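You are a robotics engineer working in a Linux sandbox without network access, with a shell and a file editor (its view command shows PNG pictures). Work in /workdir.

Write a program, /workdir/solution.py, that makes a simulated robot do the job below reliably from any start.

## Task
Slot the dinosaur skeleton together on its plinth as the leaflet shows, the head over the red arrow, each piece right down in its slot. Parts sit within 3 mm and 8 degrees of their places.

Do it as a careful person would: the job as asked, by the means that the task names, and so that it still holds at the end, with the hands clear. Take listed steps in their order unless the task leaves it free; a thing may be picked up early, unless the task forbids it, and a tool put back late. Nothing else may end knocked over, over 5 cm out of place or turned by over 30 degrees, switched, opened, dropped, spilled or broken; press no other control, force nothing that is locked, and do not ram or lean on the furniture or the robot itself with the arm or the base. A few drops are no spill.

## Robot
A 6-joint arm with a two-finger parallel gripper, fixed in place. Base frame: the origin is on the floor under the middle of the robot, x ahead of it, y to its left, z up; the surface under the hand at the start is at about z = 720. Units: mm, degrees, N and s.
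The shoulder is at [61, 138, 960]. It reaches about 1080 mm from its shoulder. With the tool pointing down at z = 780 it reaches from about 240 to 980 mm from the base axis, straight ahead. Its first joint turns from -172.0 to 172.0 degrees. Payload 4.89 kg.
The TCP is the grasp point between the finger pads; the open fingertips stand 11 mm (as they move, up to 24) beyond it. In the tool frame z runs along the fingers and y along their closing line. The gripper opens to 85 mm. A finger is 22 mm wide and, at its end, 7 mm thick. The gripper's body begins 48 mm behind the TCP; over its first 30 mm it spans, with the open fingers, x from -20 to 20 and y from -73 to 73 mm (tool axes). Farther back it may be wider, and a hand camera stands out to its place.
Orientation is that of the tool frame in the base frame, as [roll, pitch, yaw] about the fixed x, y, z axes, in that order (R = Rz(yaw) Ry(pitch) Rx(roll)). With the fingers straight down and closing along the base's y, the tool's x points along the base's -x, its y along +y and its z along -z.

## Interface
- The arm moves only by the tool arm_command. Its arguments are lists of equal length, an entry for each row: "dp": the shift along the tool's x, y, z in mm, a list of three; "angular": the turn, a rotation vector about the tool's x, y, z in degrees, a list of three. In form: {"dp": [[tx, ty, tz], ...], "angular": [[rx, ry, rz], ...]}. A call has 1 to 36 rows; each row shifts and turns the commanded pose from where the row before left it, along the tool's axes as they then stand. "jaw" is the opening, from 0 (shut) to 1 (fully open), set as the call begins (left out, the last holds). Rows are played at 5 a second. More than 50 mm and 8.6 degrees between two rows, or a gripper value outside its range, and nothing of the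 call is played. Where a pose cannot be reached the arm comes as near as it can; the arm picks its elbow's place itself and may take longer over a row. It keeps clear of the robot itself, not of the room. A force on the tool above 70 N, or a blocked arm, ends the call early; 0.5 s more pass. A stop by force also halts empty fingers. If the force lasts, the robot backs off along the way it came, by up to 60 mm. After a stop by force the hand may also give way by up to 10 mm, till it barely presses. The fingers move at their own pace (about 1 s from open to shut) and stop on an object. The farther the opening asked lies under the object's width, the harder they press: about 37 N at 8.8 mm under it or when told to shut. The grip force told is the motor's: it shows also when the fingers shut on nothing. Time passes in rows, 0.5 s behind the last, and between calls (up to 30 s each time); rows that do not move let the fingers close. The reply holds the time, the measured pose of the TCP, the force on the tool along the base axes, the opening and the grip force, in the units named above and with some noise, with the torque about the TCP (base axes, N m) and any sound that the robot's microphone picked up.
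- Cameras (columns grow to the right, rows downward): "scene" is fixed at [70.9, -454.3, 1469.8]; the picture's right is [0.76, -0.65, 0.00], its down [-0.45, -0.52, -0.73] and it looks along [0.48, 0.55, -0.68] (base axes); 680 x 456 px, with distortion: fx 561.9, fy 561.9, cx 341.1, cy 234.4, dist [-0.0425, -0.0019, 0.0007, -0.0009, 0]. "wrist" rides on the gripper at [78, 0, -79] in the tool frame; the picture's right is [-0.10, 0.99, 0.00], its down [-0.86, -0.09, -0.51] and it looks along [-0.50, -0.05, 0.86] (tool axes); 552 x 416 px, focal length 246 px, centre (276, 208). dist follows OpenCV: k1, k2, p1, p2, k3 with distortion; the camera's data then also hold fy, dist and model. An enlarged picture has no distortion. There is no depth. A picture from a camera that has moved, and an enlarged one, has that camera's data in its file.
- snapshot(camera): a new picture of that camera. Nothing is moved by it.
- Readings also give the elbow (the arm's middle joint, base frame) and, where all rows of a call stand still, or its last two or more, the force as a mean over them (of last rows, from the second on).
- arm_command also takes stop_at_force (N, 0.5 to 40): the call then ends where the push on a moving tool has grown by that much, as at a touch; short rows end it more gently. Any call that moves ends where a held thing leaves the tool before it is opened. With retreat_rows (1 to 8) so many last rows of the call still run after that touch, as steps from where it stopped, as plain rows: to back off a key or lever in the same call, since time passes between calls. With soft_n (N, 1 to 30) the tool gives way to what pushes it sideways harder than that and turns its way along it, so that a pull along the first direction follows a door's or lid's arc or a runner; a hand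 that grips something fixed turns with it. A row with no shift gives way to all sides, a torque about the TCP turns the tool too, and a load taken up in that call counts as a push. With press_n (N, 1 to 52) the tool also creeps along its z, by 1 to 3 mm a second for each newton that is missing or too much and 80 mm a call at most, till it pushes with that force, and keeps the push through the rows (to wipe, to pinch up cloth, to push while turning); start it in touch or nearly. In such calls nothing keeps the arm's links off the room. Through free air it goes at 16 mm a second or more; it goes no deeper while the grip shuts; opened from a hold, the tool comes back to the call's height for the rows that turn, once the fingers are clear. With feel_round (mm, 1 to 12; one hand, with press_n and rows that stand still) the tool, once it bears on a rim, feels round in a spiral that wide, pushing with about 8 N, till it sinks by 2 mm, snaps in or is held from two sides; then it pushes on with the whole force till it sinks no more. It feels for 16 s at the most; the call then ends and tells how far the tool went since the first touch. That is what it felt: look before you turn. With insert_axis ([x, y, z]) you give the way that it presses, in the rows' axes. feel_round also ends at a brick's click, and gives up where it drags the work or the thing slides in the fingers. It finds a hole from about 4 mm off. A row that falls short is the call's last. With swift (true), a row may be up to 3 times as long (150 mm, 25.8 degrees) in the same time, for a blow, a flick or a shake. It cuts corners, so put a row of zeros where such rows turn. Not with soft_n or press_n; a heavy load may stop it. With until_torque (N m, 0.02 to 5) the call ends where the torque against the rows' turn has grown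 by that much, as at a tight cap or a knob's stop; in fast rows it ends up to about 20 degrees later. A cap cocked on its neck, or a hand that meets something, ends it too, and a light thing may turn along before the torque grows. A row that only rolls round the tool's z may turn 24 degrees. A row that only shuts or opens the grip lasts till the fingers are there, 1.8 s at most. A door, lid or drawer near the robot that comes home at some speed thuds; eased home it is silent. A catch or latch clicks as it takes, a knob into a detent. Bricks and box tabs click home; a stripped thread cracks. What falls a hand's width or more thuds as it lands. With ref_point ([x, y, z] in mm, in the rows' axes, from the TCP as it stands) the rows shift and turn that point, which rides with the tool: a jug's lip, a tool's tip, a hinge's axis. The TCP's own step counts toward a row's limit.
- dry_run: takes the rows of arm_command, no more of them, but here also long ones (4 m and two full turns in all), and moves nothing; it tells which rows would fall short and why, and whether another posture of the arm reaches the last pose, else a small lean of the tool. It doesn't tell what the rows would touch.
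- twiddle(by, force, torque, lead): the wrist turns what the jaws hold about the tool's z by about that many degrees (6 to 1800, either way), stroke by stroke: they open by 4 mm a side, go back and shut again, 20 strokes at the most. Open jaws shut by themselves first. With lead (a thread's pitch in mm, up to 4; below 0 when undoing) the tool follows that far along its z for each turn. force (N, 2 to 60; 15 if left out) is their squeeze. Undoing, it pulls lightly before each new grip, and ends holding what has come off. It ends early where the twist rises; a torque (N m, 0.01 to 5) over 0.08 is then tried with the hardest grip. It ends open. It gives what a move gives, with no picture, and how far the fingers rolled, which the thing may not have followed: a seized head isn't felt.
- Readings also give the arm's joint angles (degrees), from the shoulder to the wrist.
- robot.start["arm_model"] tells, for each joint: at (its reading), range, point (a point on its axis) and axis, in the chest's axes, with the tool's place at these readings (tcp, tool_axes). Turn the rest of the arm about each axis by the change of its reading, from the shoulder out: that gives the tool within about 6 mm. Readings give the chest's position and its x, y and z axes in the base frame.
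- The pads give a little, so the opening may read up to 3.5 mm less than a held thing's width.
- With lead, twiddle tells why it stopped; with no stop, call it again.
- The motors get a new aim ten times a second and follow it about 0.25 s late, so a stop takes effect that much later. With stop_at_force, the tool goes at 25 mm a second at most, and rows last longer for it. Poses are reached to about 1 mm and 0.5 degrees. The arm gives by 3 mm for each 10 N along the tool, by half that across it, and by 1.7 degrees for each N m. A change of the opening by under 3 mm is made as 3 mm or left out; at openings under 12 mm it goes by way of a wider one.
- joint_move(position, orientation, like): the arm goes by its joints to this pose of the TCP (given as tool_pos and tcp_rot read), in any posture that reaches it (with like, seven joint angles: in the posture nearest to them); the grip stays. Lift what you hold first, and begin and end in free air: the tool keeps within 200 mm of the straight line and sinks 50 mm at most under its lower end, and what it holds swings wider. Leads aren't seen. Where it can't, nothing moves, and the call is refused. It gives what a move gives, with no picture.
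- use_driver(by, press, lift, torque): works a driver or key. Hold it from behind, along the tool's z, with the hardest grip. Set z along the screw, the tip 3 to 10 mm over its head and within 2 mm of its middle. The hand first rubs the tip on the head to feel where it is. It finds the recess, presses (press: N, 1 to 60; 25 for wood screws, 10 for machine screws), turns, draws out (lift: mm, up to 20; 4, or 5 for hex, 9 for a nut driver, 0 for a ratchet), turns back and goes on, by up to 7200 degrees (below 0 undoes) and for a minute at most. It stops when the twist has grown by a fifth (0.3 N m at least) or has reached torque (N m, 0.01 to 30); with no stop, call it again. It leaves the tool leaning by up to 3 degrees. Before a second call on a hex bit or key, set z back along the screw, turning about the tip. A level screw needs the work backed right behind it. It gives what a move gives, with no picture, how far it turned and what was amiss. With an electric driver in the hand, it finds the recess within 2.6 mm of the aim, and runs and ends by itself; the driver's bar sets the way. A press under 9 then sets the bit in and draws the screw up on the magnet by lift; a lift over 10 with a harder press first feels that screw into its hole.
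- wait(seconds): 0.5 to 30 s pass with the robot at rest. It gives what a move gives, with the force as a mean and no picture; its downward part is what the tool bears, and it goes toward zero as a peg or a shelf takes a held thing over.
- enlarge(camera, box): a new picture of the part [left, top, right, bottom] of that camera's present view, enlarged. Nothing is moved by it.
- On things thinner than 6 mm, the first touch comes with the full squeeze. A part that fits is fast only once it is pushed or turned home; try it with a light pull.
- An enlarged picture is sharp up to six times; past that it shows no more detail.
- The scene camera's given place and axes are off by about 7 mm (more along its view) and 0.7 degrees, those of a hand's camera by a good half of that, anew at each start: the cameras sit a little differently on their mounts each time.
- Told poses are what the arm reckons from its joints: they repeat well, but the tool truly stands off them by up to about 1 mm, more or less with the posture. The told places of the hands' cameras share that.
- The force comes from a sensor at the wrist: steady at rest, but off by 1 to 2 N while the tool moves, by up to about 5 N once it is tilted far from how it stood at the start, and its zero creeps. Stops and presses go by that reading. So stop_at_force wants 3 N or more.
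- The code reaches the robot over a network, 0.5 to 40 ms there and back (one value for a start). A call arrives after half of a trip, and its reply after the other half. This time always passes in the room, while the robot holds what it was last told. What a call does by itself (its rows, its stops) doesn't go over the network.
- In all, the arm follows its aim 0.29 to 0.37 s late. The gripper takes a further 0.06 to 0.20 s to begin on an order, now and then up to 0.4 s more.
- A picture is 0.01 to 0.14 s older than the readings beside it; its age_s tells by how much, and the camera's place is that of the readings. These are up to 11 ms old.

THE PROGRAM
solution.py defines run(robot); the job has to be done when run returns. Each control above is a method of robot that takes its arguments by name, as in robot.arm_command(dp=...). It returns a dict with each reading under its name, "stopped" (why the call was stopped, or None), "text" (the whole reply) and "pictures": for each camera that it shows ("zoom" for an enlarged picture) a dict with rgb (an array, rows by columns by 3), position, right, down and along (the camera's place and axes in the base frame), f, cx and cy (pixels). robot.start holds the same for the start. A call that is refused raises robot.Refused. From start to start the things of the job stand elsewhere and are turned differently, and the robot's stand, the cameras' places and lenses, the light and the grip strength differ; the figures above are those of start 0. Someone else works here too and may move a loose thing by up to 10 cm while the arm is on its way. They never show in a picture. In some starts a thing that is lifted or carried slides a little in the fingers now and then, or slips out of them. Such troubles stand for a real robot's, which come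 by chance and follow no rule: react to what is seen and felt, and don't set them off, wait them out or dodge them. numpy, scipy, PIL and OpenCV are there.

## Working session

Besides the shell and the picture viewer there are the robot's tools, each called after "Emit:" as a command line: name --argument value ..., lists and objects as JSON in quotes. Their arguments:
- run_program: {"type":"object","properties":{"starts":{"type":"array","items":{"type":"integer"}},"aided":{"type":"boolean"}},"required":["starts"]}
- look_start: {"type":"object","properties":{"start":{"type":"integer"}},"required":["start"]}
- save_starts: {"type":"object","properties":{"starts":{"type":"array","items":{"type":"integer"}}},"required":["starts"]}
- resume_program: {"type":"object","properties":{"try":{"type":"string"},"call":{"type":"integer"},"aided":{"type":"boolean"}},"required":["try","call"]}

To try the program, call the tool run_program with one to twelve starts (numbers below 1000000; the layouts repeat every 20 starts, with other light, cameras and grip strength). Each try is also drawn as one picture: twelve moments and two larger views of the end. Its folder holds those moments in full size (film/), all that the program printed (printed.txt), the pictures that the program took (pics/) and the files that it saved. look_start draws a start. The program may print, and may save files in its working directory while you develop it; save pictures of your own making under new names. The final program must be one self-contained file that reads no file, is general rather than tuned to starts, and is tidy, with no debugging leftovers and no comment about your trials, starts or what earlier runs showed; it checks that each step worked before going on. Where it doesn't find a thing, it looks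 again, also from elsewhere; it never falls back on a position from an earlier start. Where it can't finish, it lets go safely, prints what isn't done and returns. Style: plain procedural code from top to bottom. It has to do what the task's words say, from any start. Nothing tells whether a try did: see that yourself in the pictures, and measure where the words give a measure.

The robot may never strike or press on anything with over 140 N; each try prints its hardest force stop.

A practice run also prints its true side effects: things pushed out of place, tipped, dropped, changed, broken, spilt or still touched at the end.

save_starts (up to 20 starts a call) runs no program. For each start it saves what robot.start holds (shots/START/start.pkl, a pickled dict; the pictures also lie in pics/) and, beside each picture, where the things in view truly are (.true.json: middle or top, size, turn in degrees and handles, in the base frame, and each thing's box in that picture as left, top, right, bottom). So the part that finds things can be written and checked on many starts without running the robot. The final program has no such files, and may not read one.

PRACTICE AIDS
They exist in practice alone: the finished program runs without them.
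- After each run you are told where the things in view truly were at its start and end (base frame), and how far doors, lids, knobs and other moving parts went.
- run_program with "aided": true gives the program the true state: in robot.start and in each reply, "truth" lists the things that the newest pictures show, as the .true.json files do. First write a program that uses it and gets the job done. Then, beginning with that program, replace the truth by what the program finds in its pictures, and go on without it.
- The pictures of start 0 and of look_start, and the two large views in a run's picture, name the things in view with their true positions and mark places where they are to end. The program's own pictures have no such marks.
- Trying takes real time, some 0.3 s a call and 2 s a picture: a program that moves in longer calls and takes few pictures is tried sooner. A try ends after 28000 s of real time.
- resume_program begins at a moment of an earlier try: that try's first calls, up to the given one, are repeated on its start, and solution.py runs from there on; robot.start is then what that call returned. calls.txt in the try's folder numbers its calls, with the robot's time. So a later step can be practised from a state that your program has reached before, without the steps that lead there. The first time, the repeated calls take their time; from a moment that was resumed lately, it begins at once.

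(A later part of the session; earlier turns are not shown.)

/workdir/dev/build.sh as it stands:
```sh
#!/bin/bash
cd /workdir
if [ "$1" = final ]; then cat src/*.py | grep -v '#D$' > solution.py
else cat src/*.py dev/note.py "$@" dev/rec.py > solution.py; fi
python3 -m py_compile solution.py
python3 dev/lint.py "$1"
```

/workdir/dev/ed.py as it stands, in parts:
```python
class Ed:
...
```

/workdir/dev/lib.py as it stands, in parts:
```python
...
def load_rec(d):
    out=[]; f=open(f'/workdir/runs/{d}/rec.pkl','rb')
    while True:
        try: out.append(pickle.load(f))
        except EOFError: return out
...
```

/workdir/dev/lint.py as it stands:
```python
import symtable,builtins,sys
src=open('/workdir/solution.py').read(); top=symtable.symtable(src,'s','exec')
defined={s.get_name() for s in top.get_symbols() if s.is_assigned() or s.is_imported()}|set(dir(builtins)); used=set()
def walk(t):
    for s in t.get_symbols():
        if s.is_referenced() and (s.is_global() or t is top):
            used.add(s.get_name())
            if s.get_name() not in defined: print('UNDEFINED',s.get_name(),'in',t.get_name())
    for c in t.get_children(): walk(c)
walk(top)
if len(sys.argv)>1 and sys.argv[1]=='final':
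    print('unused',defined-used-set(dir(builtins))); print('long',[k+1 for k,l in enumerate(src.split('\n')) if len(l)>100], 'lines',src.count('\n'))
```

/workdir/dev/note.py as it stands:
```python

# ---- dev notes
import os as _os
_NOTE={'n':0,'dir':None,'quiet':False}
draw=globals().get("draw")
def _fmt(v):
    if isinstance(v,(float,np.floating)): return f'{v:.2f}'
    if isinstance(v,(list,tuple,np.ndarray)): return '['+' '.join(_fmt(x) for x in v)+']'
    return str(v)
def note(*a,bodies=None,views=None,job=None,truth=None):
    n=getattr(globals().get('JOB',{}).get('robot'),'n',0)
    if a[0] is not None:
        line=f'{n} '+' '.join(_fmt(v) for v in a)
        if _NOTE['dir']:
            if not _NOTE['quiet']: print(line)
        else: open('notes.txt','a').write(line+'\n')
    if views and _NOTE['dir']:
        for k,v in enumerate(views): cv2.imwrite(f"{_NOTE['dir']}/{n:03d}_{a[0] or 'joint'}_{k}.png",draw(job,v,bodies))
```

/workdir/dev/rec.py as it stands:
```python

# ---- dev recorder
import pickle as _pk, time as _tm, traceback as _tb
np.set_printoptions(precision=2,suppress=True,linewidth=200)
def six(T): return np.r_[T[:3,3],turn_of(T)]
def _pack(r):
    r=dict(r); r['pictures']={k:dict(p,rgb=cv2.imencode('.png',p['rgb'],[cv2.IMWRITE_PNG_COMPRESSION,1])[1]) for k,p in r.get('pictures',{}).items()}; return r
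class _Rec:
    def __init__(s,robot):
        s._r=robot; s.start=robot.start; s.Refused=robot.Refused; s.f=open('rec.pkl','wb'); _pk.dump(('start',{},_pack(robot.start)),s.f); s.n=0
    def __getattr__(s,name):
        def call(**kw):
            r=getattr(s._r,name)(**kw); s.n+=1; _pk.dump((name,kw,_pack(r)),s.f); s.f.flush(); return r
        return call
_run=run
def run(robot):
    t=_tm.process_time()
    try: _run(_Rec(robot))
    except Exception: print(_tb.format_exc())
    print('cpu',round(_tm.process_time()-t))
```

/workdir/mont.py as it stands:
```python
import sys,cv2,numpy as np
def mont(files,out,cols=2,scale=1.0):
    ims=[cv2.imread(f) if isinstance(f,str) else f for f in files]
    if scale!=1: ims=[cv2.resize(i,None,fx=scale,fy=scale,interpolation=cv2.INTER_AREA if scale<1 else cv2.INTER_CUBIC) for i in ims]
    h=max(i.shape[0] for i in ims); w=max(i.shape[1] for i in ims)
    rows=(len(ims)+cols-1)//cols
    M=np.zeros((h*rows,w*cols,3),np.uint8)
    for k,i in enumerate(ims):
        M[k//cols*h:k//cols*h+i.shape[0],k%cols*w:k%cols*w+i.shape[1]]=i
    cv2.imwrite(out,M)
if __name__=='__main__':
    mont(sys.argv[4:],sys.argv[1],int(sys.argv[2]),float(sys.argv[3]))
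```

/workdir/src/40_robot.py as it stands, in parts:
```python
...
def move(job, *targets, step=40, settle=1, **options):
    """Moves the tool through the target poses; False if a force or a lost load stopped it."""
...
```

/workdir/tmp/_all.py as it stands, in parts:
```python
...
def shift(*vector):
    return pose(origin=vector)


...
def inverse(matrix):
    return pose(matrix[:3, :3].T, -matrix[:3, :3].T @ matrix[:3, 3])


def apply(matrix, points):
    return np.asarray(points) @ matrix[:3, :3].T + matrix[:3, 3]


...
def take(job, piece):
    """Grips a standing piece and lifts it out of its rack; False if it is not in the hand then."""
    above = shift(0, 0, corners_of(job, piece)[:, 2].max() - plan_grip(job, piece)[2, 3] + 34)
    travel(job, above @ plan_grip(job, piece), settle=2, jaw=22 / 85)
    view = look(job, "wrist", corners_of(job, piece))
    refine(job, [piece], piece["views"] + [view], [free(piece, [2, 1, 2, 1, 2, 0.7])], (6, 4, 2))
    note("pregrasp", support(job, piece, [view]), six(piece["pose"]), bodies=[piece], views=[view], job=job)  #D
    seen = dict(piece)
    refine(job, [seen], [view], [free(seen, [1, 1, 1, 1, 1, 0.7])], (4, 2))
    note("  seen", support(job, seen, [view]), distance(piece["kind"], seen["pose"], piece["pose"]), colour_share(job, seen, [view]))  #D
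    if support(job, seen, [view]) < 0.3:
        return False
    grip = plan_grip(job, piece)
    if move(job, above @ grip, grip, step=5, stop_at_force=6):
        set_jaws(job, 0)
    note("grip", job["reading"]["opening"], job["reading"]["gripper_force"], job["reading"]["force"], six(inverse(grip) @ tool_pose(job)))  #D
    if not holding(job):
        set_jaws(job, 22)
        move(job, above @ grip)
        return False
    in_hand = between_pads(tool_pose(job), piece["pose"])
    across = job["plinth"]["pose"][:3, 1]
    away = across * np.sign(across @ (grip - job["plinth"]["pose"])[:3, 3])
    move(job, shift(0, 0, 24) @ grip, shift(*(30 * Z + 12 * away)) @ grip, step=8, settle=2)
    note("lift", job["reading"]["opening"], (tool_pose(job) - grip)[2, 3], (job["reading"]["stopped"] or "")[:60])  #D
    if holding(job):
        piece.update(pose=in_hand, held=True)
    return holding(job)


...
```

```bash
cd /workdir && cat dev/lib.py dev/ed.py dev/score.py dev/tr.py dev/ov.sh && cat runs/027_start0/notes.txt runs/027_start3/notes.txt | cut -c1-170 && cut -c1-600 runs/027_start0/printed.txt | tail -8; ls runs/027_start0 runs/027_start0/film
```

```text
import glob,sys,pickle,json,time
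sys.path.insert(0,'/workdir')
from mont import mont
_src=''.join(open(f).read() for f in sorted(glob.glob('/workdir/src/*.py')))
open('/workdir/tmp/_all.py','w').write(_src)
exec(compile(_src,'/workdir/tmp/_all.py','exec'))
np.set_printoptions(precision=2,suppress=True,linewidth=200)
NAMES={'hind leg piece':'hind leg','foreleg piece':'foreleg','neck frill':'frill','horn piece':'horns','dinosaur plinth':'plinth'}
def draw(job,view,bodies,up=1,gamma=0.7):
    im=(255*(view['rgb'][:,:,::-1]/255.)**gamma).astype(np.uint8).copy()
    if up!=1: im=cv2.resize(im,None,fx=up,fy=up,interpolation=cv2.INTER_CUBIC)
    for b in bodies:
        px=visible_edges(job,b,view)[1]; off=match_edges(job,b,view,2)['offsets']
        for p,o in zip(px,off):
            cv2.circle(im,tuple((((p+.5)*up-.5)*16).astype(int).tolist()),12,(0,255,0) if abs(o)<1 else (255,0,255),-1,cv2.LINE_AA,4)
    return im
def six(T): return np.r_[T[:3,3],turn_of(T)]
def upright(p,yaw): return shift(*p)@turn(yaw*Z)@turn(90*X)
def load_rec(d):
    out=[]; f=open(f'/workdir/runs/{d}/rec.pkl','rb')
    while True:
        try: out.append(pickle.load(f))
        except EOFError: return out
def unpack(r):
    r=dict(r); r['pictures']={k:dict(p,rgb=cv2.imdecode(p['rgb'],1)) for k,p in r.get('pictures',{}).items()}; return r
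class EndOfRec(Exception): pass
class Replay:
    Refused=KeyError
    def __init__(s,d,upto=None):
        s.rec=load_rec(d); s.start=unpack(s.rec[0][2]); s.n=0; s.upto=upto or len(s.rec)-1
    def __getattr__(s,name):
        def call(**kw):
            s.n+=1
            if s.n>s.upto: raise EndOfRec
            if s.rec[s.n][0]!=name: print('DIVERGED at',s.n,name,s.rec[s.n][0]); raise EndOfRec
            return unpack(s.rec[s.n][2])
        return call
def truth_bodies(things,scale):
    out=[]
    for o in things:
        k=NAMES.get(o['name'],o['name'])
        if k not in KIT: continue
        if k=='plinth': T=shift(*o['centre'])@turn(o['yaw']*Z)
        else:
            mid=(KIT[k]['low']+KIT[k]['high'])/2*scale
            T=upright(o['centre'],o['yaw']+(0 if k=='backbone' else -90))@shift(-mid[0],-mid[1],0)
        out.append({'kind':k,'pose':T})
    return out
class Ed:
    def __init__(s,name):
        import glob; s.p=glob.glob(f'/workdir/src/{name}*')[0]; s.s=open(s.p).read()
    def __enter__(s): return s
    def __exit__(s,t,*a):
        if t is None: open(s.p,'w').write(s.s)
    def sub(s,start,end,new):
        a=s.s.index(start); b=s.s.index(end,a) if end else len(s.s); s.s=s.s[:a]+new+s.s[b:]
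    def rep(s,old,new):
        assert s.s.count(old)==1,(s.s.count(old),old); s.s=s.s.replace(old,new)
exec(open('/workdir/dev/lib.py').read())
import re,os
def score(things,scale):
    p=[o for o in things if 'plinth' in o['name']][0]
    job={'scale':scale,'skeleton':[{'kind':'plinth','pose':shift(*p['centre'])@turn(p['yaw']*Z)}]}
    out=[];worst=0
    for kind,along in STEPS:
        b={'kind':kind,'along':along}; b['pose']=seat_of(job,b); job['skeleton'].append(b)
        c=apply(b['pose'],np.r_[(KIT[kind]['low']+KIT[kind]['high'])/2*scale,0])
        cand=[o for o in things if NAMES.get(o['name'],o['name'])==kind]
        if not cand: out.append(kind[:2]+'?'); continue
        o=min(cand,key=lambda o:np.linalg.norm(o['centre']-c)); e=(o['centre']-c)@job['skeleton'][0]['pose'][:3,:3]
        a=max(abs(wrapped(2*(o['yaw']-p['yaw']))/2),o.get('tilt',0)); worst=max(worst,np.linalg.norm(e))
        if np.linalg.norm(e)>1.8 or a>3: out.append(f"{kind[:2]}{along:.0f}[{e[0]:.1f} {e[1]:.1f} {e[2]:.1f}]{a:.0f}")
    return 'worst %.1f '%worst+' '.join(out[:6])
def last_things(d):
    sets=[]
    for n,kw,rep in load_rec(d)[-25:]:
        t=rep.get('truth')
        if t: sets.append(t['things'] if isinstance(t,dict) else t)
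    things=[]
    for name in {o['name'] for s in sets for o in s}:
        things+=max([[o for o in s if o['name']==name] for s in sets[::-1]],key=len)
    return things
if sys.argv[0].endswith('score.py'):
  for pat in sys.argv[1:]:
    for d in sorted(glob.glob(f'/workdir/runs/{pat}*')):
        d=os.path.basename(d); N=open(f'/workdir/runs/{d}/notes.txt').read()
        scale=float(re.search(r'scale (\S+)',N)[1])/(1000 if 'permille' in N else 1)
        rock=[]
        for part in re.split(r'\d+ inspect ',N)[1:]:
            r=[abs(float(m)) for m in re.findall(r'push \[.*?\] \[.*?\] (\S+)',part)]
            if r and part[:2] in('ta','fr','ho'): rock.append('%.0f'%max(r))
        try: sc=score(last_things(d),scale)
        except Exception as e: sc='no truth'
        print(d,sc,'| rock',' '.join(rock),'| lifts',N.count(' lift '),'enters',N.count(' enter '),'regrips',N.count(' regrip '),'reseats',N.count(' reseat '),'inspects',N.count(' inspect '))
exec(open('/workdir/dev/lib.py').read())
r=load_rec(sys.argv[1]); last={}
for k,(n,kw,rep) in enumerate(r):
    t=rep.get('truth')
    if not t: continue
    for o in (t['things'] if isinstance(t,dict) else t):
        if any(w in o['name'] for w in sys.argv[2:]):
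            v=(o['centre'],o['yaw'],o['tilt'],o['foot_top_z'])
            if last.get(o['name'])!=v: print(k,n,o['name'],*v)
            last[o['name']]=v
grep 'BACK\|regrip\|reseat\|ease\|CHECK\| leg \[\|entered' /workdir/runs/$1/notes.txt | sed -n "/${2:-.}/,\$p" | sed 's/  */ /g; s/\([0-9]\.[0-9]\)[0-9]/\1/g; s/stopped in row.*/STOP/' | cut -c1-100 | awk '{printf "%s%s", $0, (NR%3? " | ":"\n")}'; echo
32 scale 1015.70 permille
36 inspect foreleg 0.85 0.94 [533.58 -171.64 732.18 89.81 2.63 2.61]
38 pregrasp 0.18 [533.58 -171.66 732.16 89.77 2.62 2.57]
38   seen 0.92 0.95 [0.61 0.88]
40 grip 6.00 35.40 [0.70 0.10 -0.10] [-0.44 0.75 -0.54 -0.20 -0.40 -0.19]
41 lift 6.00 30.14 
48 inspect large rib 0.88 0.93 [505.10 300.26 732.07 89.87 2.67 2.56]
50 pregrasp 0.92 [505.09 300.35 732.07 89.93 2.67 2.55]
50   seen 0.92 0.92 [0.74 0.91]
52 grip 6.00 35.70 [0.50 0.50 0.10] [-0.50 -0.04 -0.08 0.30 0.30 0.42]
53 lift 6.00 30.28 
60 inspect tail bone 0.68 0.79 [501.38 366.65 731.59 89.99 2.98 2.28]
62 pregrasp 0.27 [501.37 366.67 731.60 89.98 3.01 2.24]
62   seen 0.88 0.56 [0.08 0.74]
63 grip 22.30 0.00 [0.10 -0.10 1.30] [0.71 0.16 -11.01 -0.40 0.10 -0.16]
69 inspect frill 0.71 0.85 [674.48 -237.36 731.40 89.81 2.97 2.27]
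71 pregrasp 0.86 [674.51 -237.28 731.40 89.86 2.94 2.27]
71   seen 0.87 0.22 [0.47 0.87]
73 grip 6.00 35.70 [0.20 -0.10 0.30] [-0.23 -0.62 0.53 -0.10 0.20 -0.08]
74 lift 6.00 30.07 
81 inspect small rib 0.75 0.87 [531.41 -138.27 732.20 89.75 2.64 2.67]
83 pregrasp 0.50 [531.43 -138.32 732.17 89.65 2.53 2.60]
83   seen 0.86 0.84 [1.00 0.86]
85 grip 6.00 35.20 [0.20 -0.30 0.50] [-0.41 -0.11 -0.52 -0.00 -0.00 0.27]
86 lift 6.00 29.22 
103 surveyed
32 scale 958.18 permille
36 inspect hind leg 0.86 0.90 [613.61 68.17 721.63 2.87 126.05 126.03]
38 pregrasp 0.92 [613.60 68.19 721.64 2.89 126.05 126.06]
38   seen 0.92 0.31 [0.00 0.12]
40 grip 5.60 32.90 [0.20 -0.30 0.20] [-0.37 -0.17 0.44 0.10 -0.30 0.28]
41 lift 5.60 29.76 
48 inspect medium rib 0.85 0.90 [620.46 225.26 721.79 2.67 126.07 126.07]
50 pregrasp 0.91 [620.46 225.30 721.82 2.78 125.99 126.05]
50   seen 0.95 0.74 [0.80 0.27]
52 grip 5.60 33.00 [-0.20 1.00 -0.10] [-0.02 -0.27 0.30 0.30 -0.40 0.19]
53 lift 5.60 30.10 
60 inspect horns 0.73 0.85 [595.23 -345.13 721.51 2.80 125.54 126.16]
62 pregrasp 0.88 [595.26 -345.12 721.49 2.64 125.43 126.24]
62   seen 0.91 0.41 [1.00 0.24]
63 grip 22.00 0.10 [-0.40 0.10 0.50] [0.03 -0.11 -32.67 -0.00 -0.00 0.07]
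69 inspect backbone 0.69 0.87 [765.42 -68.40 749.24 70.71 67.64 67.25]
71 pregrasp 0.68 [765.31 -68.38 749.46 70.55 67.44 67.43]
71   seen 0.96 2.25 [1.00 0.04]
73 grip 5.60 33.10 [-1.00 -0.30 0.20] [0.15 0.44 0.13 0.20 0.30 0.27]
74 lift 5.60 29.87 
82 inspect tail bone 0.73 0.91 [593.74 -408.17 721.62 1.54 126.63 126.98]
84 pregrasp 0.81 [593.62 -408.16 721.61 1.84 126.65 127.10]
84   seen 0.86 0.64 [0.48 0.22]
85 grip 21.70 0.10 [-0.10 0.80 2.00] [-0.38 -0.23 -18.34 0.10 -0.20 -0.33]
101 surveyed
{'stopped': None, 'text': 'every row is in reach', 'every row is in reach': '', 'truth': [{'name': 'hind leg piece', 'centre': [541.0, -304.0, 786.0], 'size': [6.0, 96.0, 108.0], 'yaw': 93.0, 'tilt': 0, 'foot_top_z': [732.0, 840.0]}, {'name': 'foreleg piece', 'centre': [547.0, -203.0, 780.0], 'size': [6.0, 78.0, 108.0], 'yaw': 79.0, 'tilt': 49, 'foot_top_z': [742.0, 817.0]}, {'name': 'backbone', 'centre': [684.0, 86.0, 762.0], 'size': [412.0, 6.0, 66.0], 'yaw': 102.0, 'tilt': 0, 'foot_top_z': [729.0, 795.0]}, {'name': 'small rib', 'centre': [503.0, 333.0, 766.0], 'size': [6.0, 63.0, 68.0], 'ya
{'stopped': None, 'text': 'would fall short: row 2 (row 2: joint 6 at its end (1 is at the shoulder); short by 2.0 mm and 143.0 degrees; another posture of the arm reaches the last pose)', 'would fall short': 'row 2 (row 2: joint 6 at its end (1 is at the shoulder); short by 2.0 mm and 143.0 degrees; another posture of the arm reaches the last pose)', 'truth': [{'name': 'hind leg piece', 'centre': [541.0, -304.0, 786.0], 'size': [6.0, 96.0, 108.0], 'yaw': 93.0, 'tilt': 0, 'foot_top_z': [732.0, 840.0]}, {'name': 'foreleg piece', 'centre': [547.0, -203.0, 780.0], 'size': [6.0, 78.0, 108.0], 'yaw
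{'stopped': None, 'text': 'would fall short: row 1 (row 1: joint 3 at its end (1 is at the shoulder); short by 597.0 mm and 0.0 degrees; no clear posture reaches the last pose from here)', 'would fall short': 'row 1 (row 1: joint 3 at its end (1 is at the shoulder); short by 597.0 mm and 0.0 degrees; no clear posture reaches the last pose from here)', 'truth': [{'name': 'hind leg piece', 'centre': [541.0, -304.0, 786.0], 'size': [6.0, 96.0, 108.0], 'yaw': 93.0, 'tilt': 0, 'foot_top_z': [732.0, 840.0]}, {'name': 'foreleg piece', 'centre': [547.0, -203.0, 780.0], 'size': [6.0, 78.0, 108.0], 'yaw
cpu 28
runs/027_start0:
calls.txt
film
film.png
notes.txt
pics
printed.txt
rec.pkl
solution.py

runs/027_start0/film:
00_0s.png
01_7s.png
02_18s.png
03_39s.png
04_55s.png
05_67s.png
06_80s.png
07_93s.png
08_111s.png
09_134s.png
10_151s.png
11_165s.png
```

```bash
cd /workdir && cat > /tmp/a.py <<'E'
exec(open('/workdir/dev/lib.py').read())
for d,calls in (('027_start0',[63]),('027_start3',[63,85])):
    r=load_rec(d)
    for c in calls:
        n,kw,rep=r[c]; print(d,c,n,{k:(v if k not in('dp','angular') else len(v)) for k,v in kw.items()},rep['stopped'],rep['tool_pos'],rep['tcp_rot'],rep['wrist_torque'])
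        t=r[c-1][2]['truth']
        for o in t: print('   ',o['name'],o['centre'],o['yaw'],o['tilt'],o['foot_top_z'])
E
python3 /tmp/a.py; ls runs/027_start0/pics | tr '\n' ' '; ls runs/027_start3/pics | tr '\n' ' '
```

```text
027_start0 63 arm_command {'dp': 7, 'angular': 7, 'stop_at_force': 6} stopped in row 6: the force on the tool changed by as much as was asked; the commanded pose now lies on the row's line, as far along as the tool got [500.9, 366.8, 795.7] [179.6, -0.1, -176.5] [0.04, 0.02, 0.02]
    hind leg piece [541.0, -304.0, 786.0] 93.0 0 [732.0, 840.0]
    foreleg piece [544.0, -181.0, 796.0] 93.0 0 [742.0, 850.0]
    backbone [684.0, 86.0, 762.0] 102.0 0 [729.0, 795.0]
    small rib [503.0, 333.0, 766.0] 93.0 0 [732.0, 801.0]
    medium rib [537.0, -238.0, 772.0] 93.0 0 [732.0, 812.0]
    large rib [509.0, 234.0, 778.0] 93.0 0 [732.0, 823.0]
    large rib [498.0, 314.0, 787.0] 92.0 0 [742.0, 833.0]
    medium rib [499.0, 400.0, 772.0] 93.0 0 [732.0, 812.0]
    small rib [532.0, -138.0, 766.0] 93.0 0 [732.0, 801.0]
    tail bone [508.0, 267.0, 752.0] 93.0 0 [732.0, 772.0]
    tail bone [502.0, 367.0, 752.0] 93.0 0 [732.0, 772.0]
    tail bone [540.0, -271.0, 752.0] 93.0 0 [732.0, 772.0]
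    neck frill [675.0, -238.0, 767.0] 93.0 0 [732.0, 803.0]
    horn piece [534.0, -205.0, 759.0] 93.0 1 [732.0, 787.0]
    dinosaur plinth [569.0, 51.0, 739.0] -87.0 0 [729.0, 749.0]
    black work board [564.0, 50.0, 733.0] -87.0 0 [720.0, 746.0]
027_start3 63 arm_command {'dp': 9, 'angular': 9, 'stop_at_force': 6} stopped in row 3: the force on the tool changed by as much as was asked; the commanded pose now lies on the row's line, as far along as the tool got [581.7, -344.8, 807.0] [180.0, 0.0, 177.3] [-0.02, -0.01, 0.01]
    hind leg piece [616.0, 86.0, 781.0] -92.0 1 [730.0, 832.0]
    foreleg piece [597.0, -314.0, 772.0] 88.0 0 [721.0, 823.0]
    backbone [765.0, -73.0, 752.0] 88.0 0 [721.0, 783.0]
    small rib [618.0, 161.0, 753.0] -93.0 1 [721.0, 786.0]
    medium rib [594.0, -377.0, 759.0] 88.0 0 [721.0, 797.0]
    large rib [617.0, 131.0, 764.0] -92.0 0 [721.0, 807.0]
    large rib [592.0, -440.0, 764.0] 88.0 0 [721.0, 807.0]
    medium rib [616.0, 200.0, 758.0] 137.0 67 [728.0, 788.0]
    small rib [599.0, -283.0, 753.0] 88.0 0 [721.0, 786.0]
    tail bone [615.0, 99.0, 740.0] 88.0 0 [721.0, 759.0]
    tail bone [619.0, 192.0, 740.0] 87.0 4 [721.0, 759.0]
    tail bone [593.0, -408.0, 740.0] 89.0 0 [721.0, 759.0]
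    neck frill [723.0, -390.0, 754.0] 88.0 0 [721.0, 788.0]
    horn piece [595.0, -346.0, 747.0] -93.0 1 [721.0, 773.0]
    black work board [648.0, -109.0, 722.0] -92.0 0 [710.0, 734.0]
    dinosaur plinth [652.0, -109.0, 728.0] -92.0 0 [718.0, 737.0]
027_start3 85 arm_command {'dp': 7, 'angular': 7, 'stop_at_force': 6} stopped in row 4: the force on the tool changed by as much as was asked; the commanded pose now lies on the row's line, as far along as the tool got [594.2, -408.5, 791.4] [-179.9, 0.2, 179.1] [-0.15, 0.02, -0.01]
    hind leg piece [616.0, 86.0, 781.0] -92.0 1 [730.0, 832.0]
    foreleg piece [597.0, -308.0, 772.0] 88.0 7 [721.0, 823.0]
    backbone [754.0, -91.0, 764.0] 87.0 0 [733.0, 796.0]
    small rib [618.0, 161.0, 753.0] -93.0 1 [721.0, 786.0]
    medium rib [594.0, -377.0, 759.0] 88.0 0 [721.0, 797.0]
    large rib [617.0, 131.0, 764.0] -92.0 0 [721.0, 807.0]
    large rib [592.0, -440.0, 764.0] 88.0 0 [721.0, 807.0]
    medium rib [616.0, 200.0, 758.0] 137.0 67 [728.0, 788.0]
    small rib [599.0, -283.0, 753.0] 88.0 0 [721.0, 786.0]
    tail bone [615.0, 99.0, 740.0] 88.0 0 [721.0, 759.0]
    tail bone [619.0, 192.0, 740.0] 87.0 4 [721.0, 759.0]
    tail bone [593.0, -408.0, 740.0] 89.0 0 [721.0, 759.0]
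    neck frill [723.0, -390.0, 754.0] 88.0 0 [721.0, 788.0]
    horn piece [595.0, -346.0, 747.0] -93.0 1 [721.0, 773.0]
    black work board [648.0, -109.0, 722.0] -92.0 0 [710.0, 734.0]
    dinosaur plinth [652.0, -109.0, 728.0] -92.0 0 [718.0, 737.0]
000_scene.json 000_scene.png 000_wrist.json 000_wrist.png 001_scene.json 001_scene.png 002_zoom.json 002_zoom.png 004_zoom.json 004_zoom.png 007_zoom.json 007_zoom.png 009_zoom.json 009_zoom.png 012_zoom.json 012_zoom.png 014_zoom.json 014_zoom.png 017_zoom.json 017_zoom.png 019_zoom.json 019_zoom.png 022_zoom.json 022_zoom.png 025_wrist.json 025_wrist.png 026_zoom.json 026_zoom.png 027_zoom.json 027_zoom.png 029_wrist.json 029_wrist.png 031_wrist.json 031_wrist.png 034_wrist.json 034_wrist.png 036_wrist.json 036_wrist.png 037_zoom.json 037_zoom.png 038_zoom.json 038_zoom.png 041_zoom.json 041_zoom.png 043_zoom.json 043_zoom.png 046_zoom.json 046_zoom.png 057_zoom.json 057_zoom.png 059_zoom.json 059_zoom.png 062_zoom.json 062_zoom.png 072_zoom.json 072_zoom.png 074_zoom.json 074_zoom.png 077_zoom.json 077_zoom.png 083_zoom.json 083_zoom.png 085_zoom.json 085_zoom.png 088_zoom.json 088_zoom.png 098_zoom.json 098_zoom.png 100_zoom.json 100_zoom.png 102_zoom.json 102_zoom.png 112_wrist.json 112_wrist.png 113_zoom.json 113_zoom.png 114_zoom.json 114_zoom.png 116_wrist.json 116_wrist.png 118_wrist.json 118_wrist.png 121_wrist.json 121_wrist.png 123_wrist.json 123_wrist.png 124_zoom.json 124_zoom.png 125_zoom.json 125_zoom.png 000_scene.json 000_scene.png 000_wrist.json 000_wrist.png 001_scene.json 001_scene.png 002_zoom.json 002_zoom.png 005_zoom.json 005_zoom.png 007_zoom.json 007_zoom.png 010_zoom.json 010_zoom.png 012_zoom.json 012_zoom.png 015_zoom.json 015_zoom.png 017_zoom.json 017_zoom.png 020_zoom.json 020_zoom.png 022_zoom.json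 022_zoom.png 025_wrist.json 025_wrist.png 026_zoom.json 026_zoom.png 027_zoom.json 027_zoom.png 029_wrist.json 029_wrist.png 031_wrist.json 031_wrist.png 034_wrist.json 034_wrist.png 036_wrist.json 036_wrist.png 037_zoom.json 037_zoom.png 038_zoom.json 038_zoom.png 041_zoom.json 041_zoom.png 043_zoom.json 043_zoom.png 046_zoom.json 046_zoom.png 056_zoom.json 056_zoom.png 058_zoom.json 058_zoom.png 061_zoom.json 061_zoom.png 071_zoom.json 071_zoom.png 073_zoom.json 073_zoom.png 076_zoom.json 076_zoom.png 082_zoom.json 082_zoom.png 084_zoom.json 084_zoom.png 087_zoom.json 087_zoom.png 098_zoom.json 098_zoom.png 100_zoom.json 100_zoom.png 102_zoom.json 102_zoom.png 108_wrist.json 108_wrist.png 109_zoom.json 109_zoom.png 110_zoom.json 110_zoom.png 112_wrist.json 112_wrist.png 115_wrist.json 115_wrist.png 117_wrist.json 117_wrist.png 119_wrist.json 119_wrist.png 120_zoom.json 120_zoom.png 121_zoom.json 121_zoom.png 
```

```bash
cd /workdir && df -h . | tail -1 && du -sh runs/025_start5 runs/025_start5/* runs && python3 - <<'E'
exec(open('/workdir/dev/ed.py').read())
with Ed('70') as e:
    e.rep("""    across = job["plinth"]["pose"][:3, 1]
    away = across * np.sign(across @ (grip - job["plinth"]["pose"])[:3, 3])
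    move(job, shift(0, 0, 24) @ grip, shift(*(30 * Z + 12 * away)) @ grip, step=8, settle=2)
""","""    along, across, _ = apply(inverse(job["plinth"]["pose"]), grip[:3, 3])
    away = job["plinth"]["pose"][:3, 1] * np.sign(across) * (abs(along) < 240 and len(job["skeleton"]) > 3)
    move(job, shift(0, 0, 24) @ grip, shift(*(30 * Z + 12 * away)) @ grip, step=8, settle=2)
""")
E
dev/build.sh
```

```text
/dev/vda        252G  4.0G   78G   5% /
369M	runs/025_start5
1.7G	runs
```

Emit:
run_program --starts '[1,2,4,7,9,10,11,12]' --aided true

```text
start 1: the program ran to its end; ended at 155 s after 100 calls; force stops 0; side effects: none; picture: runs/028_start1/film.png
truly, at the start (base frame, mm): hind leg piece middle [544.0, 144.0, 787.0], turned -86.0 degrees; foreleg piece middle [575.0, -251.0, 787.0], turned 94.0 degrees; backbone middle [717.0, 18.0, 763.0], turned 101.0 degrees; small rib middle [537.0, 241.0, 767.0], turned 94.0 degrees; medium rib middle [580.0, -316.0, 773.0], turned 94.0 degrees; large rib middle [539.0, 209.0, 778.0], turned -86.0 degrees; large rib middle [585.0, -380.0, 778.0], turned 94.0 degrees; medium rib middle [534.0, 325.0, 770.0], turned 95.0 degrees; small rib middle [572.0, -218.0, 767.0], turned 94.0 degrees; tail bone middle [542.0, 177.0, 754.0], turned 94.0 degrees; tail bone middle [535.0, 274.0, 754.0], turned 94.0 degrees; tail bone middle [582.0, -348.0, 754.0], turned 94.0 degrees; neck frill middle [714.0, -313.0, 768.0], turned 94.0 degrees; horn piece middle [576.0, -283.0, 760.0], turned 94.0 degrees
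truly, at the end (base frame, mm): hind leg piece middle [600.0, 43.0, 790.0], turned -86.0 degrees; foreleg piece middle [612.0, -109.0, 790.0], turned 94.0 degrees; backbone middle [717.0, 18.0, 763.0], turned 101.0 degrees; medium rib middle [580.0, -316.0, 773.0], turned 94.0 degrees; large rib middle [585.0, -380.0, 778.0], turned 94.0 degrees; small rib middle [572.0, -218.0, 767.0], turned 94.0 degrees; tail bone middle [582.0, -348.0, 754.0], turned 94.0 degrees; neck frill middle [714.0, -313.0, 768.0], turned 94.0 degrees; horn piece middle [576.0, -283.0, 760.0], turned 94.0 degrees; dinosaur plinth middle [606.0, -33.0, 741.0], turned -86.0 degrees; black work board middle [601.0, -34.0, 735.0], turned -86.0 degrees; leaflet middle [912.0, -55.0, 855.0], turned -92.0 degrees; orange t-shirt middle [878.0, -606.0, 733.0], its own corners (two of the hem, then the upper outer ends) [[914.0, -713.0, 736.0], [839.0, -718.0, 730.0], [814.0, -640.0, 732.0], [944.0, -630.0, 733.0]], the middle of its top edge [891.0, -716.0, 732.0], 28% lying open
Not done: backbone
cpu 33

start 2: the program ran to its end; ended at 900 s after 670 calls; force stops 0; side effects: none; picture: runs/028_start2/film.png
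truly, at the start (base frame, mm): hind leg piece middle [478.0, -352.0, 784.0], turned -96.0 degrees; foreleg piece middle [491.0, -223.0, 784.0], turned 84.0 degrees; backbone middle [678.0, 16.0, 763.0], turned 84.0 degrees; small rib middle [541.0, 268.0, 765.0], turned 84.0 degrees; medium rib middle [485.0, -288.0, 771.0], turned 84.0 degrees; large rib middle [525.0, 152.0, 773.0], turned 83.0 degrees; large rib middle [537.0, 235.0, 776.0], turned -96.0 degrees; medium rib middle [547.0, 332.0, 771.0], turned 84.0 degrees; small rib middle [494.0, -191.0, 765.0], turned 84.0 degrees; tail bone middle [534.0, 203.0, 751.0], turned 84.0 degrees; tail bone middle [544.0, 300.0, 751.0], turned 84.0 degrees; tail bone middle [482.0, -320.0, 751.0], turned -98.0 degrees; neck frill middle [617.0, -309.0, 766.0], turned 84.0 degrees; horn piece middle [487.0, -255.0, 758.0], turned 84.0 degrees
truly, at the end (base frame, mm): hind leg piece middle [568.0, 61.0, 787.0], turned -96.0 degrees; foreleg piece middle [553.0, -91.0, 787.0], turned 84.0 degrees; backbone middle [561.0, -10.0, 829.0], turned -96.0 degrees; small rib middle [555.0, -67.0, 838.0], turned 85.0 degrees; medium rib middle [557.0, -47.0, 836.0], turned 85.0 degrees; large rib middle [559.0, -25.0, 833.0], turned 85.0 degrees; large rib middle [561.0, -4.0, 833.0], turned -97.0 degrees; medium rib middle [564.0, 17.0, 837.0], turned 84.0 degrees; small rib middle [566.0, 38.0, 839.0], turned 85.0 degrees; tail bone middle [575.0, 137.0, 823.0], turned 84.0 degrees; tail bone middle [573.0, 112.0, 831.0], turned 84.0 degrees; tail bone middle [571.0, 88.0, 839.0], turned -95.0 degrees; neck frill middle [549.0, -123.0, 854.0], turned 84.0 degrees; horn piece middle [547.0, -149.0, 847.0], turned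 84.0 degrees; dinosaur plinth middle [560.0, -15.0, 738.0], turned -96.0 degrees; black work board middle [555.0, -14.0, 732.0], turned -96.0 degrees
cpu 91

start 4: the program ran to its end; ended at 367 s after 249 calls; force stops 0; side effects: none; picture: runs/028_start4/film.png
truly, at the start (base frame, mm): hind leg piece middle [600.0, 233.0, 780.0], turned 94.0 degrees; foreleg piece middle [632.0, -235.0, 780.0], turned 94.0 degrees; backbone middle [768.0, 39.0, 756.0], turned 104.0 degrees; small rib middle [598.0, 266.0, 760.0], turned 94.0 degrees; medium rib middle [636.0, -301.0, 766.0], turned 94.0 degrees; large rib middle [604.0, 167.0, 772.0], turned 94.0 degrees; large rib middle [616.0, -363.0, 770.0], turned 88.0 degrees; medium rib middle [593.0, 332.0, 766.0], turned 94.0 degrees; small rib middle [630.0, -202.0, 760.0], turned 94.0 degrees; tail bone middle [602.0, 200.0, 746.0], turned 94.0 degrees; tail bone middle [596.0, 299.0, 746.0], turned 94.0 degrees; tail bone middle [639.0, -334.0, 746.0], turned 94.0 degrees; neck frill middle [773.0, -299.0, 761.0], turned 94.0 degrees; horn piece middle [633.0, -268.0, 753.0], turned 94.0 degrees; dinosaur plinth middle [666.0, -14.0, 733.0], turned -86.0 degrees; black work board middle [661.0, -14.0, 727.0], turned -86.0 degrees
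truly, at the end (base frame, mm): hind leg piece middle [661.0, 63.0, 783.0], turned 94.0 degrees; foreleg piece middle [671.0, -92.0, 783.0], turned 94.0 degrees; backbone middle [666.0, -11.0, 826.0], turned -86.0 degrees; medium rib middle [664.0, 17.0, 834.0], turned 94.0 degrees; large rib middle [667.0, -26.0, 830.0], turned 94.0 degrees; large rib middle [665.0, -5.0, 830.0], turned 93.0 degrees; small rib middle [630.0, -202.0, 760.0], turned 94.0 degrees; tail bone middle [639.0, -334.0, 746.0], turned 94.0 degrees; neck frill middle [773.0, -299.0, 761.0], turned 94.0 degrees; horn piece middle [633.0, -268.0, 753.0], turned 94.0 degrees; dinosaur plinth middle [666.0, -14.0, 733.0], turned -86.0 degrees; black work board middle [661.0, -14.0, 727.0], turned -86.0 degrees; orange t-shirt middle [933.0, -589.0, 726.0], its own corners (two of the hem, then the upper outer ends) [[968.0, -696.0, 728.0], [893.0, -700.0, 722.0], [869.0, -623.0, 724.0], [998.0, -613.0, 726.0]], the middle of its top edge [946.0, -699.0, 724.0], 28% lying open; leaflet middle [959.0, 35.0, 847.0], turned -80.0 degrees
Not done: medium rib
cpu 51

start 7: the program ran to its end; ended at 125 s after 84 calls; force stops 0; side effects: none; picture: runs/028_start7/film.png
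truly, at the start (base frame, mm): hind leg piece middle [626.0, 109.0, 791.0], turned 86.0 degrees; foreleg piece middle [589.0, -369.0, 791.0], turned 86.0 degrees; backbone middle [778.0, -116.0, 769.0], turned -94.0 degrees; small rib middle [629.0, 142.0, 771.0], turned 86.0 degrees; medium rib middle [583.0, -437.0, 777.0], turned 86.0 degrees; large rib middle [621.0, 41.0, 782.0], turned 86.0 degrees; large rib middle [578.0, -504.0, 782.0], turned 86.0 degrees; medium rib middle [634.0, 210.0, 777.0], turned 86.0 degrees; small rib middle [591.0, -335.0, 771.0], turned 86.0 degrees; tail bone middle [624.0, 75.0, 756.0], turned 86.0 degrees; tail bone middle [632.0, 176.0, 756.0], turned 86.0 degrees; tail bone middle [581.0, -470.0, 756.0], turned 86.0 degrees; neck frill middle [721.0, -455.0, 772.0], turned 86.0 degrees; horn piece middle [585.0, -403.0, 763.0], turned 86.0 degrees; dinosaur plinth middle [656.0, -151.0, 743.0], turned -94.0 degrees; black work board middle [651.0, -151.0, 737.0], turned -94.0 degrees
truly, at the end (base frame, mm): hind leg piece middle [673.0, -83.0, 756.0], turned -74.0 degrees; foreleg piece middle [649.0, -230.0, 794.0], turned 86.0 degrees; backbone middle [778.0, -116.0, 769.0], turned -94.0 degrees; small rib middle [629.0, 142.0, 771.0], turned 86.0 degrees; medium rib middle [583.0, -437.0, 777.0], turned 86.0 degrees; large rib middle [621.0, 41.0, 782.0], turned 86.0 degrees; large rib middle [578.0, -504.0, 782.0], turned 86.0 degrees; medium rib middle [634.0, 210.0, 777.0], turned 86.0 degrees; small rib middle [591.0, -335.0, 771.0], turned 86.0 degrees; tail bone middle [624.0, 75.0, 756.0], turned 86.0 degrees; tail bone middle [632.0, 176.0, 756.0], turned 86.0 degrees; tail bone middle [581.0, -470.0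, 756.0], turned 86.0 degrees; neck frill middle [721.0, -455.0, 772.0], turned 86.0 degrees; horn piece middle [585.0, -403.0, 763.0], turned 86.0 degrees; dinosaur plinth middle [656.0, -151.0, 743.0], turned -94.0 degrees; black work board middle [651.0, -151.0, 737.0], turned -94.0 degrees
Not done: hind leg
cpu 24

start 9: the program ran to its end; ended at 495 s after 324 calls; force stops 0; side effects: none; picture: runs/028_start9/film.png
truly, at the start (base frame, mm): hind leg piece middle [580.0, 208.0, 777.0], turned 96.0 degrees; foreleg piece middle [632.0, -262.0, 777.0], turned 96.0 degrees; backbone middle [769.0, 14.0, 753.0], turned 104.0 degrees; small rib middle [576.0, 242.0, 757.0], turned 96.0 degrees; medium rib middle [640.0, -329.0, 763.0], turned 96.0 degrees; large rib middle [587.0, 142.0, 769.0], turned 96.0 degrees; large rib middle [647.0, -395.0, 769.0], turned 96.0 degrees; medium rib middle [569.0, 308.0, 763.0], turned 96.0 degrees; small rib middle [629.0, -229.0, 757.0], turned 96.0 degrees; tail bone middle [584.0, 175.0, 743.0], turned 96.0 degrees; tail bone middle [573.0, 275.0, 743.0], turned 96.0 degrees; tail bone middle [643.0, -362.0, 743.0], turned 96.0 degrees; neck frill middle [777.0, -321.0, 758.0], turned 96.0 degrees; horn piece middle [634.0, -295.0, 750.0], turned 96.0 degrees; dinosaur plinth middle [657.0, -38.0, 730.0], turned -84.0 degrees; black work board middle [652.0, -39.0, 724.0], turned -84.0 degrees
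truly, at the end (base frame, mm): hind leg piece middle [649.0, 39.0, 780.0], turned 96.0 degrees; foreleg piece middle [666.0, -117.0, 780.0], turned 96.0 degrees; backbone middle [657.0, -35.0, 824.0], turned -84.0 degrees; small rib middle [576.0, 242.0, 757.0], turned 96.0 degrees; medium rib middle [661.0, -72.0, 831.0], turned 97.0 degrees; large rib middle [658.0, -51.0, 828.0], turned 96.0 degrees; large rib middle [656.0, -29.0, 828.0], turned 96.0 degrees; medium rib middle [654.0, -7.0, 832.0], turned 95.0 degrees; small rib middle [651.0, 14.0, 834.0], turned 96.0 degrees; tail bone middle [584.0, 175.0, 743.0], turned 96.0 degrees; tail bone middle [573.0, 275.0, 743.0], turned 96.0 degrees; tail bone middle [643.0, -362.0, 743.0], turned 96.0 degrees; neck frill middle [777.0, -321.0, 758.0], turned 96.0 degrees; horn piece middle [634.0, -295.0, 750.0], turned 96.0 degrees; dinosaur plinth middle [657.0, -38.0, 730.0], turned -84.0 degrees; black work board middle [652.0, -39.0, 724.0], turned -84.0 degrees
Not done: small rib
cpu 63

start 10: the program ran to its end; ended at 823 s after 628 calls; force stops 0; side effects: none; picture: runs/028_start10/film.png
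truly, at the start (base frame, mm): hind leg piece middle [732.0, -110.0, 780.0], turned -129.0 degrees; foreleg piece middle [481.0, -416.0, 780.0], turned 51.0 degrees; backbone middle [770.0, -320.0, 759.0], turned 51.0 degrees; small rib middle [794.0, -34.0, 760.0], turned 51.0 degrees; medium rib middle [440.0, -466.0, 766.0], turned 51.0 degrees; large rib middle [773.0, -59.0, 771.0], turned -129.0 degrees; large rib middle [399.0, -516.0, 771.0], turned 51.0 degrees; medium rib middle [835.0, 16.0, 766.0], turned 51.0 degrees; small rib middle [502.0, -390.0, 760.0], turned 51.0 degrees; tail bone middle [753.0, -85.0, 746.0], turned 51.0 degrees; tail bone middle [815.0, -9.0, 746.0], turned 51.0 degrees; tail bone middle [420.0, -491.0, 746.0], turned 51.0 degrees; neck frill middle [539.0, -556.0, 761.0], turned 51.0 degrees; horn piece middle [460.0, -440.0, 753.0], turned 51.0 degrees; dinosaur plinth middle [654.0, -280.0, 734.0], turned -129.0 degrees; black work board middle [650.0, -277.0, 728.0], turned -129.0 degrees
truly, at the end (base frame, mm): hind leg piece middle [703.0, -221.0, 782.0], turned -129.0 degrees; foreleg piece middle [606.0, -339.0, 782.0], turned 51.0 degrees; backbone middle [658.0, -276.0, 825.0], turned -129.0 degrees; small rib middle [622.0, -320.0, 833.0], turned 51.0 degrees; medium rib middle [676.0, -255.0, 833.0], turned 51.0 degrees; large rib middle [662.0, -272.0, 829.0], turned -130.0 degrees; large rib middle [649.0, -288.0, 829.0], turned 50.0 degrees; medium rib middle [635.0, -304.0, 832.0], turned 51.0 degrees; small rib middle [689.0, -239.0, 835.0], turned 50.0 degrees; tail bone middle [736.0, -181.0, 827.0], turned 50.0 degrees; tail bone middle [721.0, -200.0, 834.0], turned 51.0 degrees; tail bone middle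 [752.0, -162.0, 819.0], turned 51.0 degrees; neck frill middle [586.0, -364.0, 850.0], turned 50.0 degrees; horn piece middle [569.0, -385.0, 843.0], turned 51.0 degrees; dinosaur plinth middle [654.0, -281.0, 734.0], turned -129.0 degrees; black work board middle [650.0, -277.0, 728.0], turned -129.0 degrees
cpu 90

start 11: the program ran to its end; ended at 721 s after 503 calls; force stops 0; side effects: none; picture: runs/028_start11/film.png
truly, at the start (base frame, mm): hind leg piece middle [551.0, 291.0, 791.0], turned 90.0 degrees; foreleg piece middle [554.0, -165.0, 791.0], turned 90.0 degrees; backbone middle [715.0, 80.0, 768.0], turned 82.0 degrees; small rib middle [551.0, 323.0, 772.0], turned 90.0 degrees; medium rib middle [555.0, -229.0, 778.0], turned 90.0 degrees; large rib middle [551.0, 226.0, 783.0], turned 90.0 degrees; large rib middle [555.0, -293.0, 783.0], turned 90.0 degrees; medium rib middle [550.0, 387.0, 778.0], turned 90.0 degrees; small rib middle [554.0, -133.0, 772.0], turned 90.0 degrees; tail bone middle [551.0, 258.0, 758.0], turned 90.0 degrees; tail bone middle [551.0, 355.0, 758.0], turned 90.0 degrees; tail bone middle [555.0, -261.0, 758.0], turned -90.0 degrees; neck frill middle [687.0, -236.0, 773.0], turned 90.0 degrees; horn piece middle [553.0, -197.0, 765.0], turned 90.0 degrees; dinosaur plinth middle [600.0, 47.0, 745.0], turned -90.0 degrees; black work board middle [595.0, 47.0, 740.0], turned -90.0 degrees
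truly, at the end (base frame, mm): hind leg piece middle [600.0, 120.0, 794.0], turned 91.0 degrees; foreleg piece middle [601.0, -31.0, 794.0], turned 90.0 degrees; backbone middle [601.0, 48.0, 836.0], turned -90.0 degrees; small rib middle [601.0, -8.0, 844.0], turned 91.0 degrees; medium rib middle [601.0, 76.0, 843.0], turned 89.0 degrees; large rib middle [601.0, 34.0, 839.0], turned 91.0 degrees; large rib middle [601.0, 54.0, 840.0], turned 90.0 degrees; medium rib middle [601.0, 12.0, 843.0], turned 92.0 degrees; small rib middle [601.0, 96.0, 845.0], turned 90.0 degrees; tail bone middle [599.0, 171.0, 837.0], turned 89.0 degrees; tail bone middle [546.0, 374.0, 751.0], turned 2.0 degrees; tail bone middle [600.0, 146.0, 845.0], turned -90.0 degrees; neck frill middle [687.0, -236.0, 773.0], turned 90.0 degrees; horn piece middle [553.0, -197.0, 765.0], turned 90.0 degrees; dinosaur plinth middle [601.0, 45.0, 745.0], turned -90.0 degrees; black work board middle [595.0, 47.0, 740.0], turned -90.0 degrees
Not done: tail bone
cpu 74

start 12: the program ran to its end; ended at 920 s after 673 calls; force stops 0; side effects: none; picture: runs/028_start12/film.png
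truly, at the start (base frame, mm): hind leg piece middle [571.0, 168.0, 790.0], turned 87.0 degrees; foreleg piece middle [543.0, -298.0, 790.0], turned 87.0 degrees; backbone middle [724.0, -60.0, 766.0], turned 78.0 degrees; small rib middle [573.0, 201.0, 771.0], turned 87.0 degrees; medium rib middle [539.0, -364.0, 776.0], turned 87.0 degrees; large rib middle [567.0, 102.0, 782.0], turned -93.0 degrees; large rib middle [535.0, -429.0, 782.0], turned 87.0 degrees; medium rib middle [577.0, 267.0, 776.0], turned 87.0 degrees; small rib middle [545.0, -265.0, 771.0], turned 87.0 degrees; tail bone middle [569.0, 135.0, 757.0], turned -95.0 degrees; tail bone middle [575.0, 234.0, 757.0], turned 87.0 degrees; tail bone middle [537.0, -397.0, 757.0], turned 87.0 degrees; neck frill middle [674.0, -380.0, 772.0], turned 87.0 degrees; horn piece middle [540.0, -331.0, 763.0], turned 87.0 degrees
truly, at the end (base frame, mm): hind leg piece middle [610.0, -6.0, 793.0], turned 87.0 degrees; foreleg piece middle [600.0, -161.0, 793.0], turned 86.0 degrees; backbone middle [605.0, -79.0, 836.0], turned -93.0 degrees; small rib middle [602.0, -136.0, 844.0], turned 87.0 degrees; medium rib middle [603.0, -116.0, 843.0], turned 87.0 degrees; large rib middle [604.0, -95.0, 840.0], turned -93.0 degrees; large rib middle [605.0, -72.0, 840.0], turned 86.0 degrees; medium rib middle [607.0, -51.0, 844.0], turned 86.0 degrees; small rib middle [608.0, -30.0, 846.0], turned 86.0 degrees; tail bone middle [613.0, 46.0, 838.0], turned -93.0 degrees; tail bone middle [611.0, 21.0, 845.0], turned 86.0 degrees; tail bone middle [614.0, 71.0, 831.0], turned 87.0 degrees; neck frill middle [598.0, -194.0, 861.0], turned 87.0 degrees; horn piece middle [597.0, -220.0, 854.0], turned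 86.0 degrees; dinosaur plinth middle [605.0, -84.0, 744.0], turned -94.0 degrees; black work board middle [600.0, -84.0, 738.0], turned -93.0 degrees
cpu 98
```

```bash
cd /workdir; python3 dev/score.py 028; for s in 1 4 7 9 11; do echo "== $s"; grep -n 'LOST\| lift \| grip \|inspect\|seen' runs/028_start$s/notes.txt | tail -7 | cut -c1-110; done
```

```text
028_start1 worst 322.5 ba0[-38.5 114.3 -69.4]7 la-10[-235.9 -50.0 -58.7]0 la11[-256.7 -50.0 -58.4]0 me-32[312.1 -45.7 -67.4]0 me32[248.9 -45.7 -66.6]0 sm-53[-225.6 -49.7 -75.5]0 | rock  | lifts 2 enters 2 regrips 0 reseats 0 inspects 2
028_start10 worst 2.6 la-10[-1.8 0.6 -0.6]1 la11[-2.0 0.5 -0.3]1 me-32[-2.5 0.7 -0.4]2 me32[-1.7 -0.3 -0.5]1 sm-53[-2.2 0.8 -0.4]1 sm53[-2.2 -0.3 -1.2]0 | rock 0 7 5 0 7 | lifts 14 enters 14 regrips 5 reseats 5 inspects 14
028_start11 worst 212.1 me32[1.8 -0.0 0.7]2 ta-129[0.7 -2.0 -0.4]1 ta-154[25.2 -2.0 7.4]1 fr110[173.4 86.0 -86.8]0 ho137[108.0 -48.0 -87.7]1 | rock 0 3 | lifts 14 enters 11 regrips 6 reseats 4 inspects 16
028_start12 worst 2.1 la-10[-1.6 -0.8 -0.9]1 sm53[-1.2 0.6 -1.6]1 ta-104[-0.5 -1.3 -1.3]0 ta-154[-0.1 -1.8 0.2]1 ho137[-1.3 1.5 -0.6]1 | rock 0 7 13 0 16 | lifts 14 enters 14 regrips 8 reseats 8 inspects 14
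028_start2 worst 1.5  | rock 0 11 14 0 15 | lifts 14 enters 14 regrips 8 reseats 8 inspects 14
028_start4 worst 247.7 me32[-63.1 0.2 0.9]1 sm-53[-230.7 -48.3 -76.1]0 sm53[131.6 -49.0 -74.8]0 ta-104[-113.1 -48.9 -89.6]0 ta-129[-87.7 -48.9 -82.1]0 ta-154[-62.4 -48.9 -74.0]0 | rock  | lifts 6 enters 6 regrips 1 reseats 1 inspects 6
028_start7 worst 334.5 hi-77[10.1 12.2 -37.8]90 ba0[-38.6 119.3 -68.6]0 la-10[-178.5 -48.3 -60.0]0 la11[-200.1 -48.3 -59.7]0 me-32[323.1 -52.9 -68.9]0 me32[257.7 -52.9 -68.0]0 | rock  | lifts 2 enters 1 regrips 0 reseats 0 inspects 2
028_start9 worst 222.7 ba0[1.8 0.3 0.4]0 la11[2.2 -0.4 0.3]1 me32[1.9 0.4 0.1]1 sm53[-106.2 -0.5 1.3]0 ta-104[-113.7 -50.3 -90.4]0 ta-129[-88.1 -50.3 -82.9]0 | rock  | lifts 9 enters 8 regrips 1 reseats 1 inspects 11
== 1
4:38   seen 0.89 0.81 [0.00 0.05]
5:40 grip 5.70 34.20 [0.10 0.40 0.10] [0.16 0.00 -0.42 -0.10 -0.20 0.05]
6:41 lift 5.70 30.02 
17:63 inspect hind leg 0.70 0.95 [543.93 143.93 734.71 4.61 -125.06 -125.10]
19:65   seen 0.92 0.49 [0.00 0.10]
20:67 grip 5.70 33.40 [-0.30 0.30 0.00] [-0.19 -0.06 -0.50 -0.10 0.10 0.18]
21:68 lift 5.70 30.10 
== 4
83:182   seen 0.77 1.37 [0.00 0.51]
84:184 grip 5.90 36.00 [-0.20 -0.30 -0.10] [-0.14 0.07 0.51 -0.20 0.10 -0.00]
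85:185 lift 5.90 30.69 
100:210 inspect medium rib 0.78 0.82 [636.27 -300.32 726.44 90.10 3.32 2.89]
102:212   seen 0.66 1.38 [0.02 0.87]
103:214 grip 5.90 35.80 [-0.20 0.30 0.10] [-0.47 -0.20 0.27 -0.10 -0.00 0.09]
104:215 lift 5.90 30.43 
== 7
5:40 grip 6.10 33.00 [0.50 1.70 -0.30] [0.18 0.16 0.64 -0.00 -0.00 0.06]
6:41 lift 6.10 30.26 
18:64 inspect hind leg 0.73 0.81 [626.69 108.32 736.60 89.90 -3.60 -3.72]
20:66   seen 0.92 0.92 [0.00 0.07]
21:68 grip 6.10 33.10 [0.70 0.30 0.40] [0.13 0.19 0.07 0.10 0.50 0.02]
22:69 lift 6.10 29.33 
23:70 LOST time_s: 112.8
== 9
129:253 lift 6.10 29.73 
143:277 inspect small rib 0.84 0.63 [628.40 -229.05 722.89 90.04 5.09 4.96]
145:279   seen 0.87 0.88 [0.00 0.11]
146:281 grip 6.10 34.40 [0.20 -0.50 0.10] [0.28 0.31 -0.21 -0.00 0.10 0.09]
147:282 lift 6.10 29.71 
161:306 inspect small rib 0.71 0.45 [576.16 241.46 723.54 90.05 5.09 5.03]
162:324 inspect small rib 0.74 0.44 [576.07 241.40 723.74 90.05 5.11 5.07]
== 11
229:426 lift 5.50 29.69 
260:476 inspect tail bone 0.57 0.92 [550.85 354.44 738.57 89.95 0.60 -0.00]
262:478   seen 0.87 0.30 [0.55 0.19]
263:480 grip 5.50 39.90 [-0.50 0.90 0.50] [-0.06 0.18 0.45 0.30 -0.20 -0.13]
264:481 lift 0.00 30.35 stopped in row 7: the held thing left the tool; the commande
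265:485 inspect tail bone 0.57 0.16 [544.82 351.89 736.38 89.98 0.52 -0.35]
266:503 inspect tail bone 0.46 0.44 [552.68 373.33 732.91 59.61 83.61 82.30]
```

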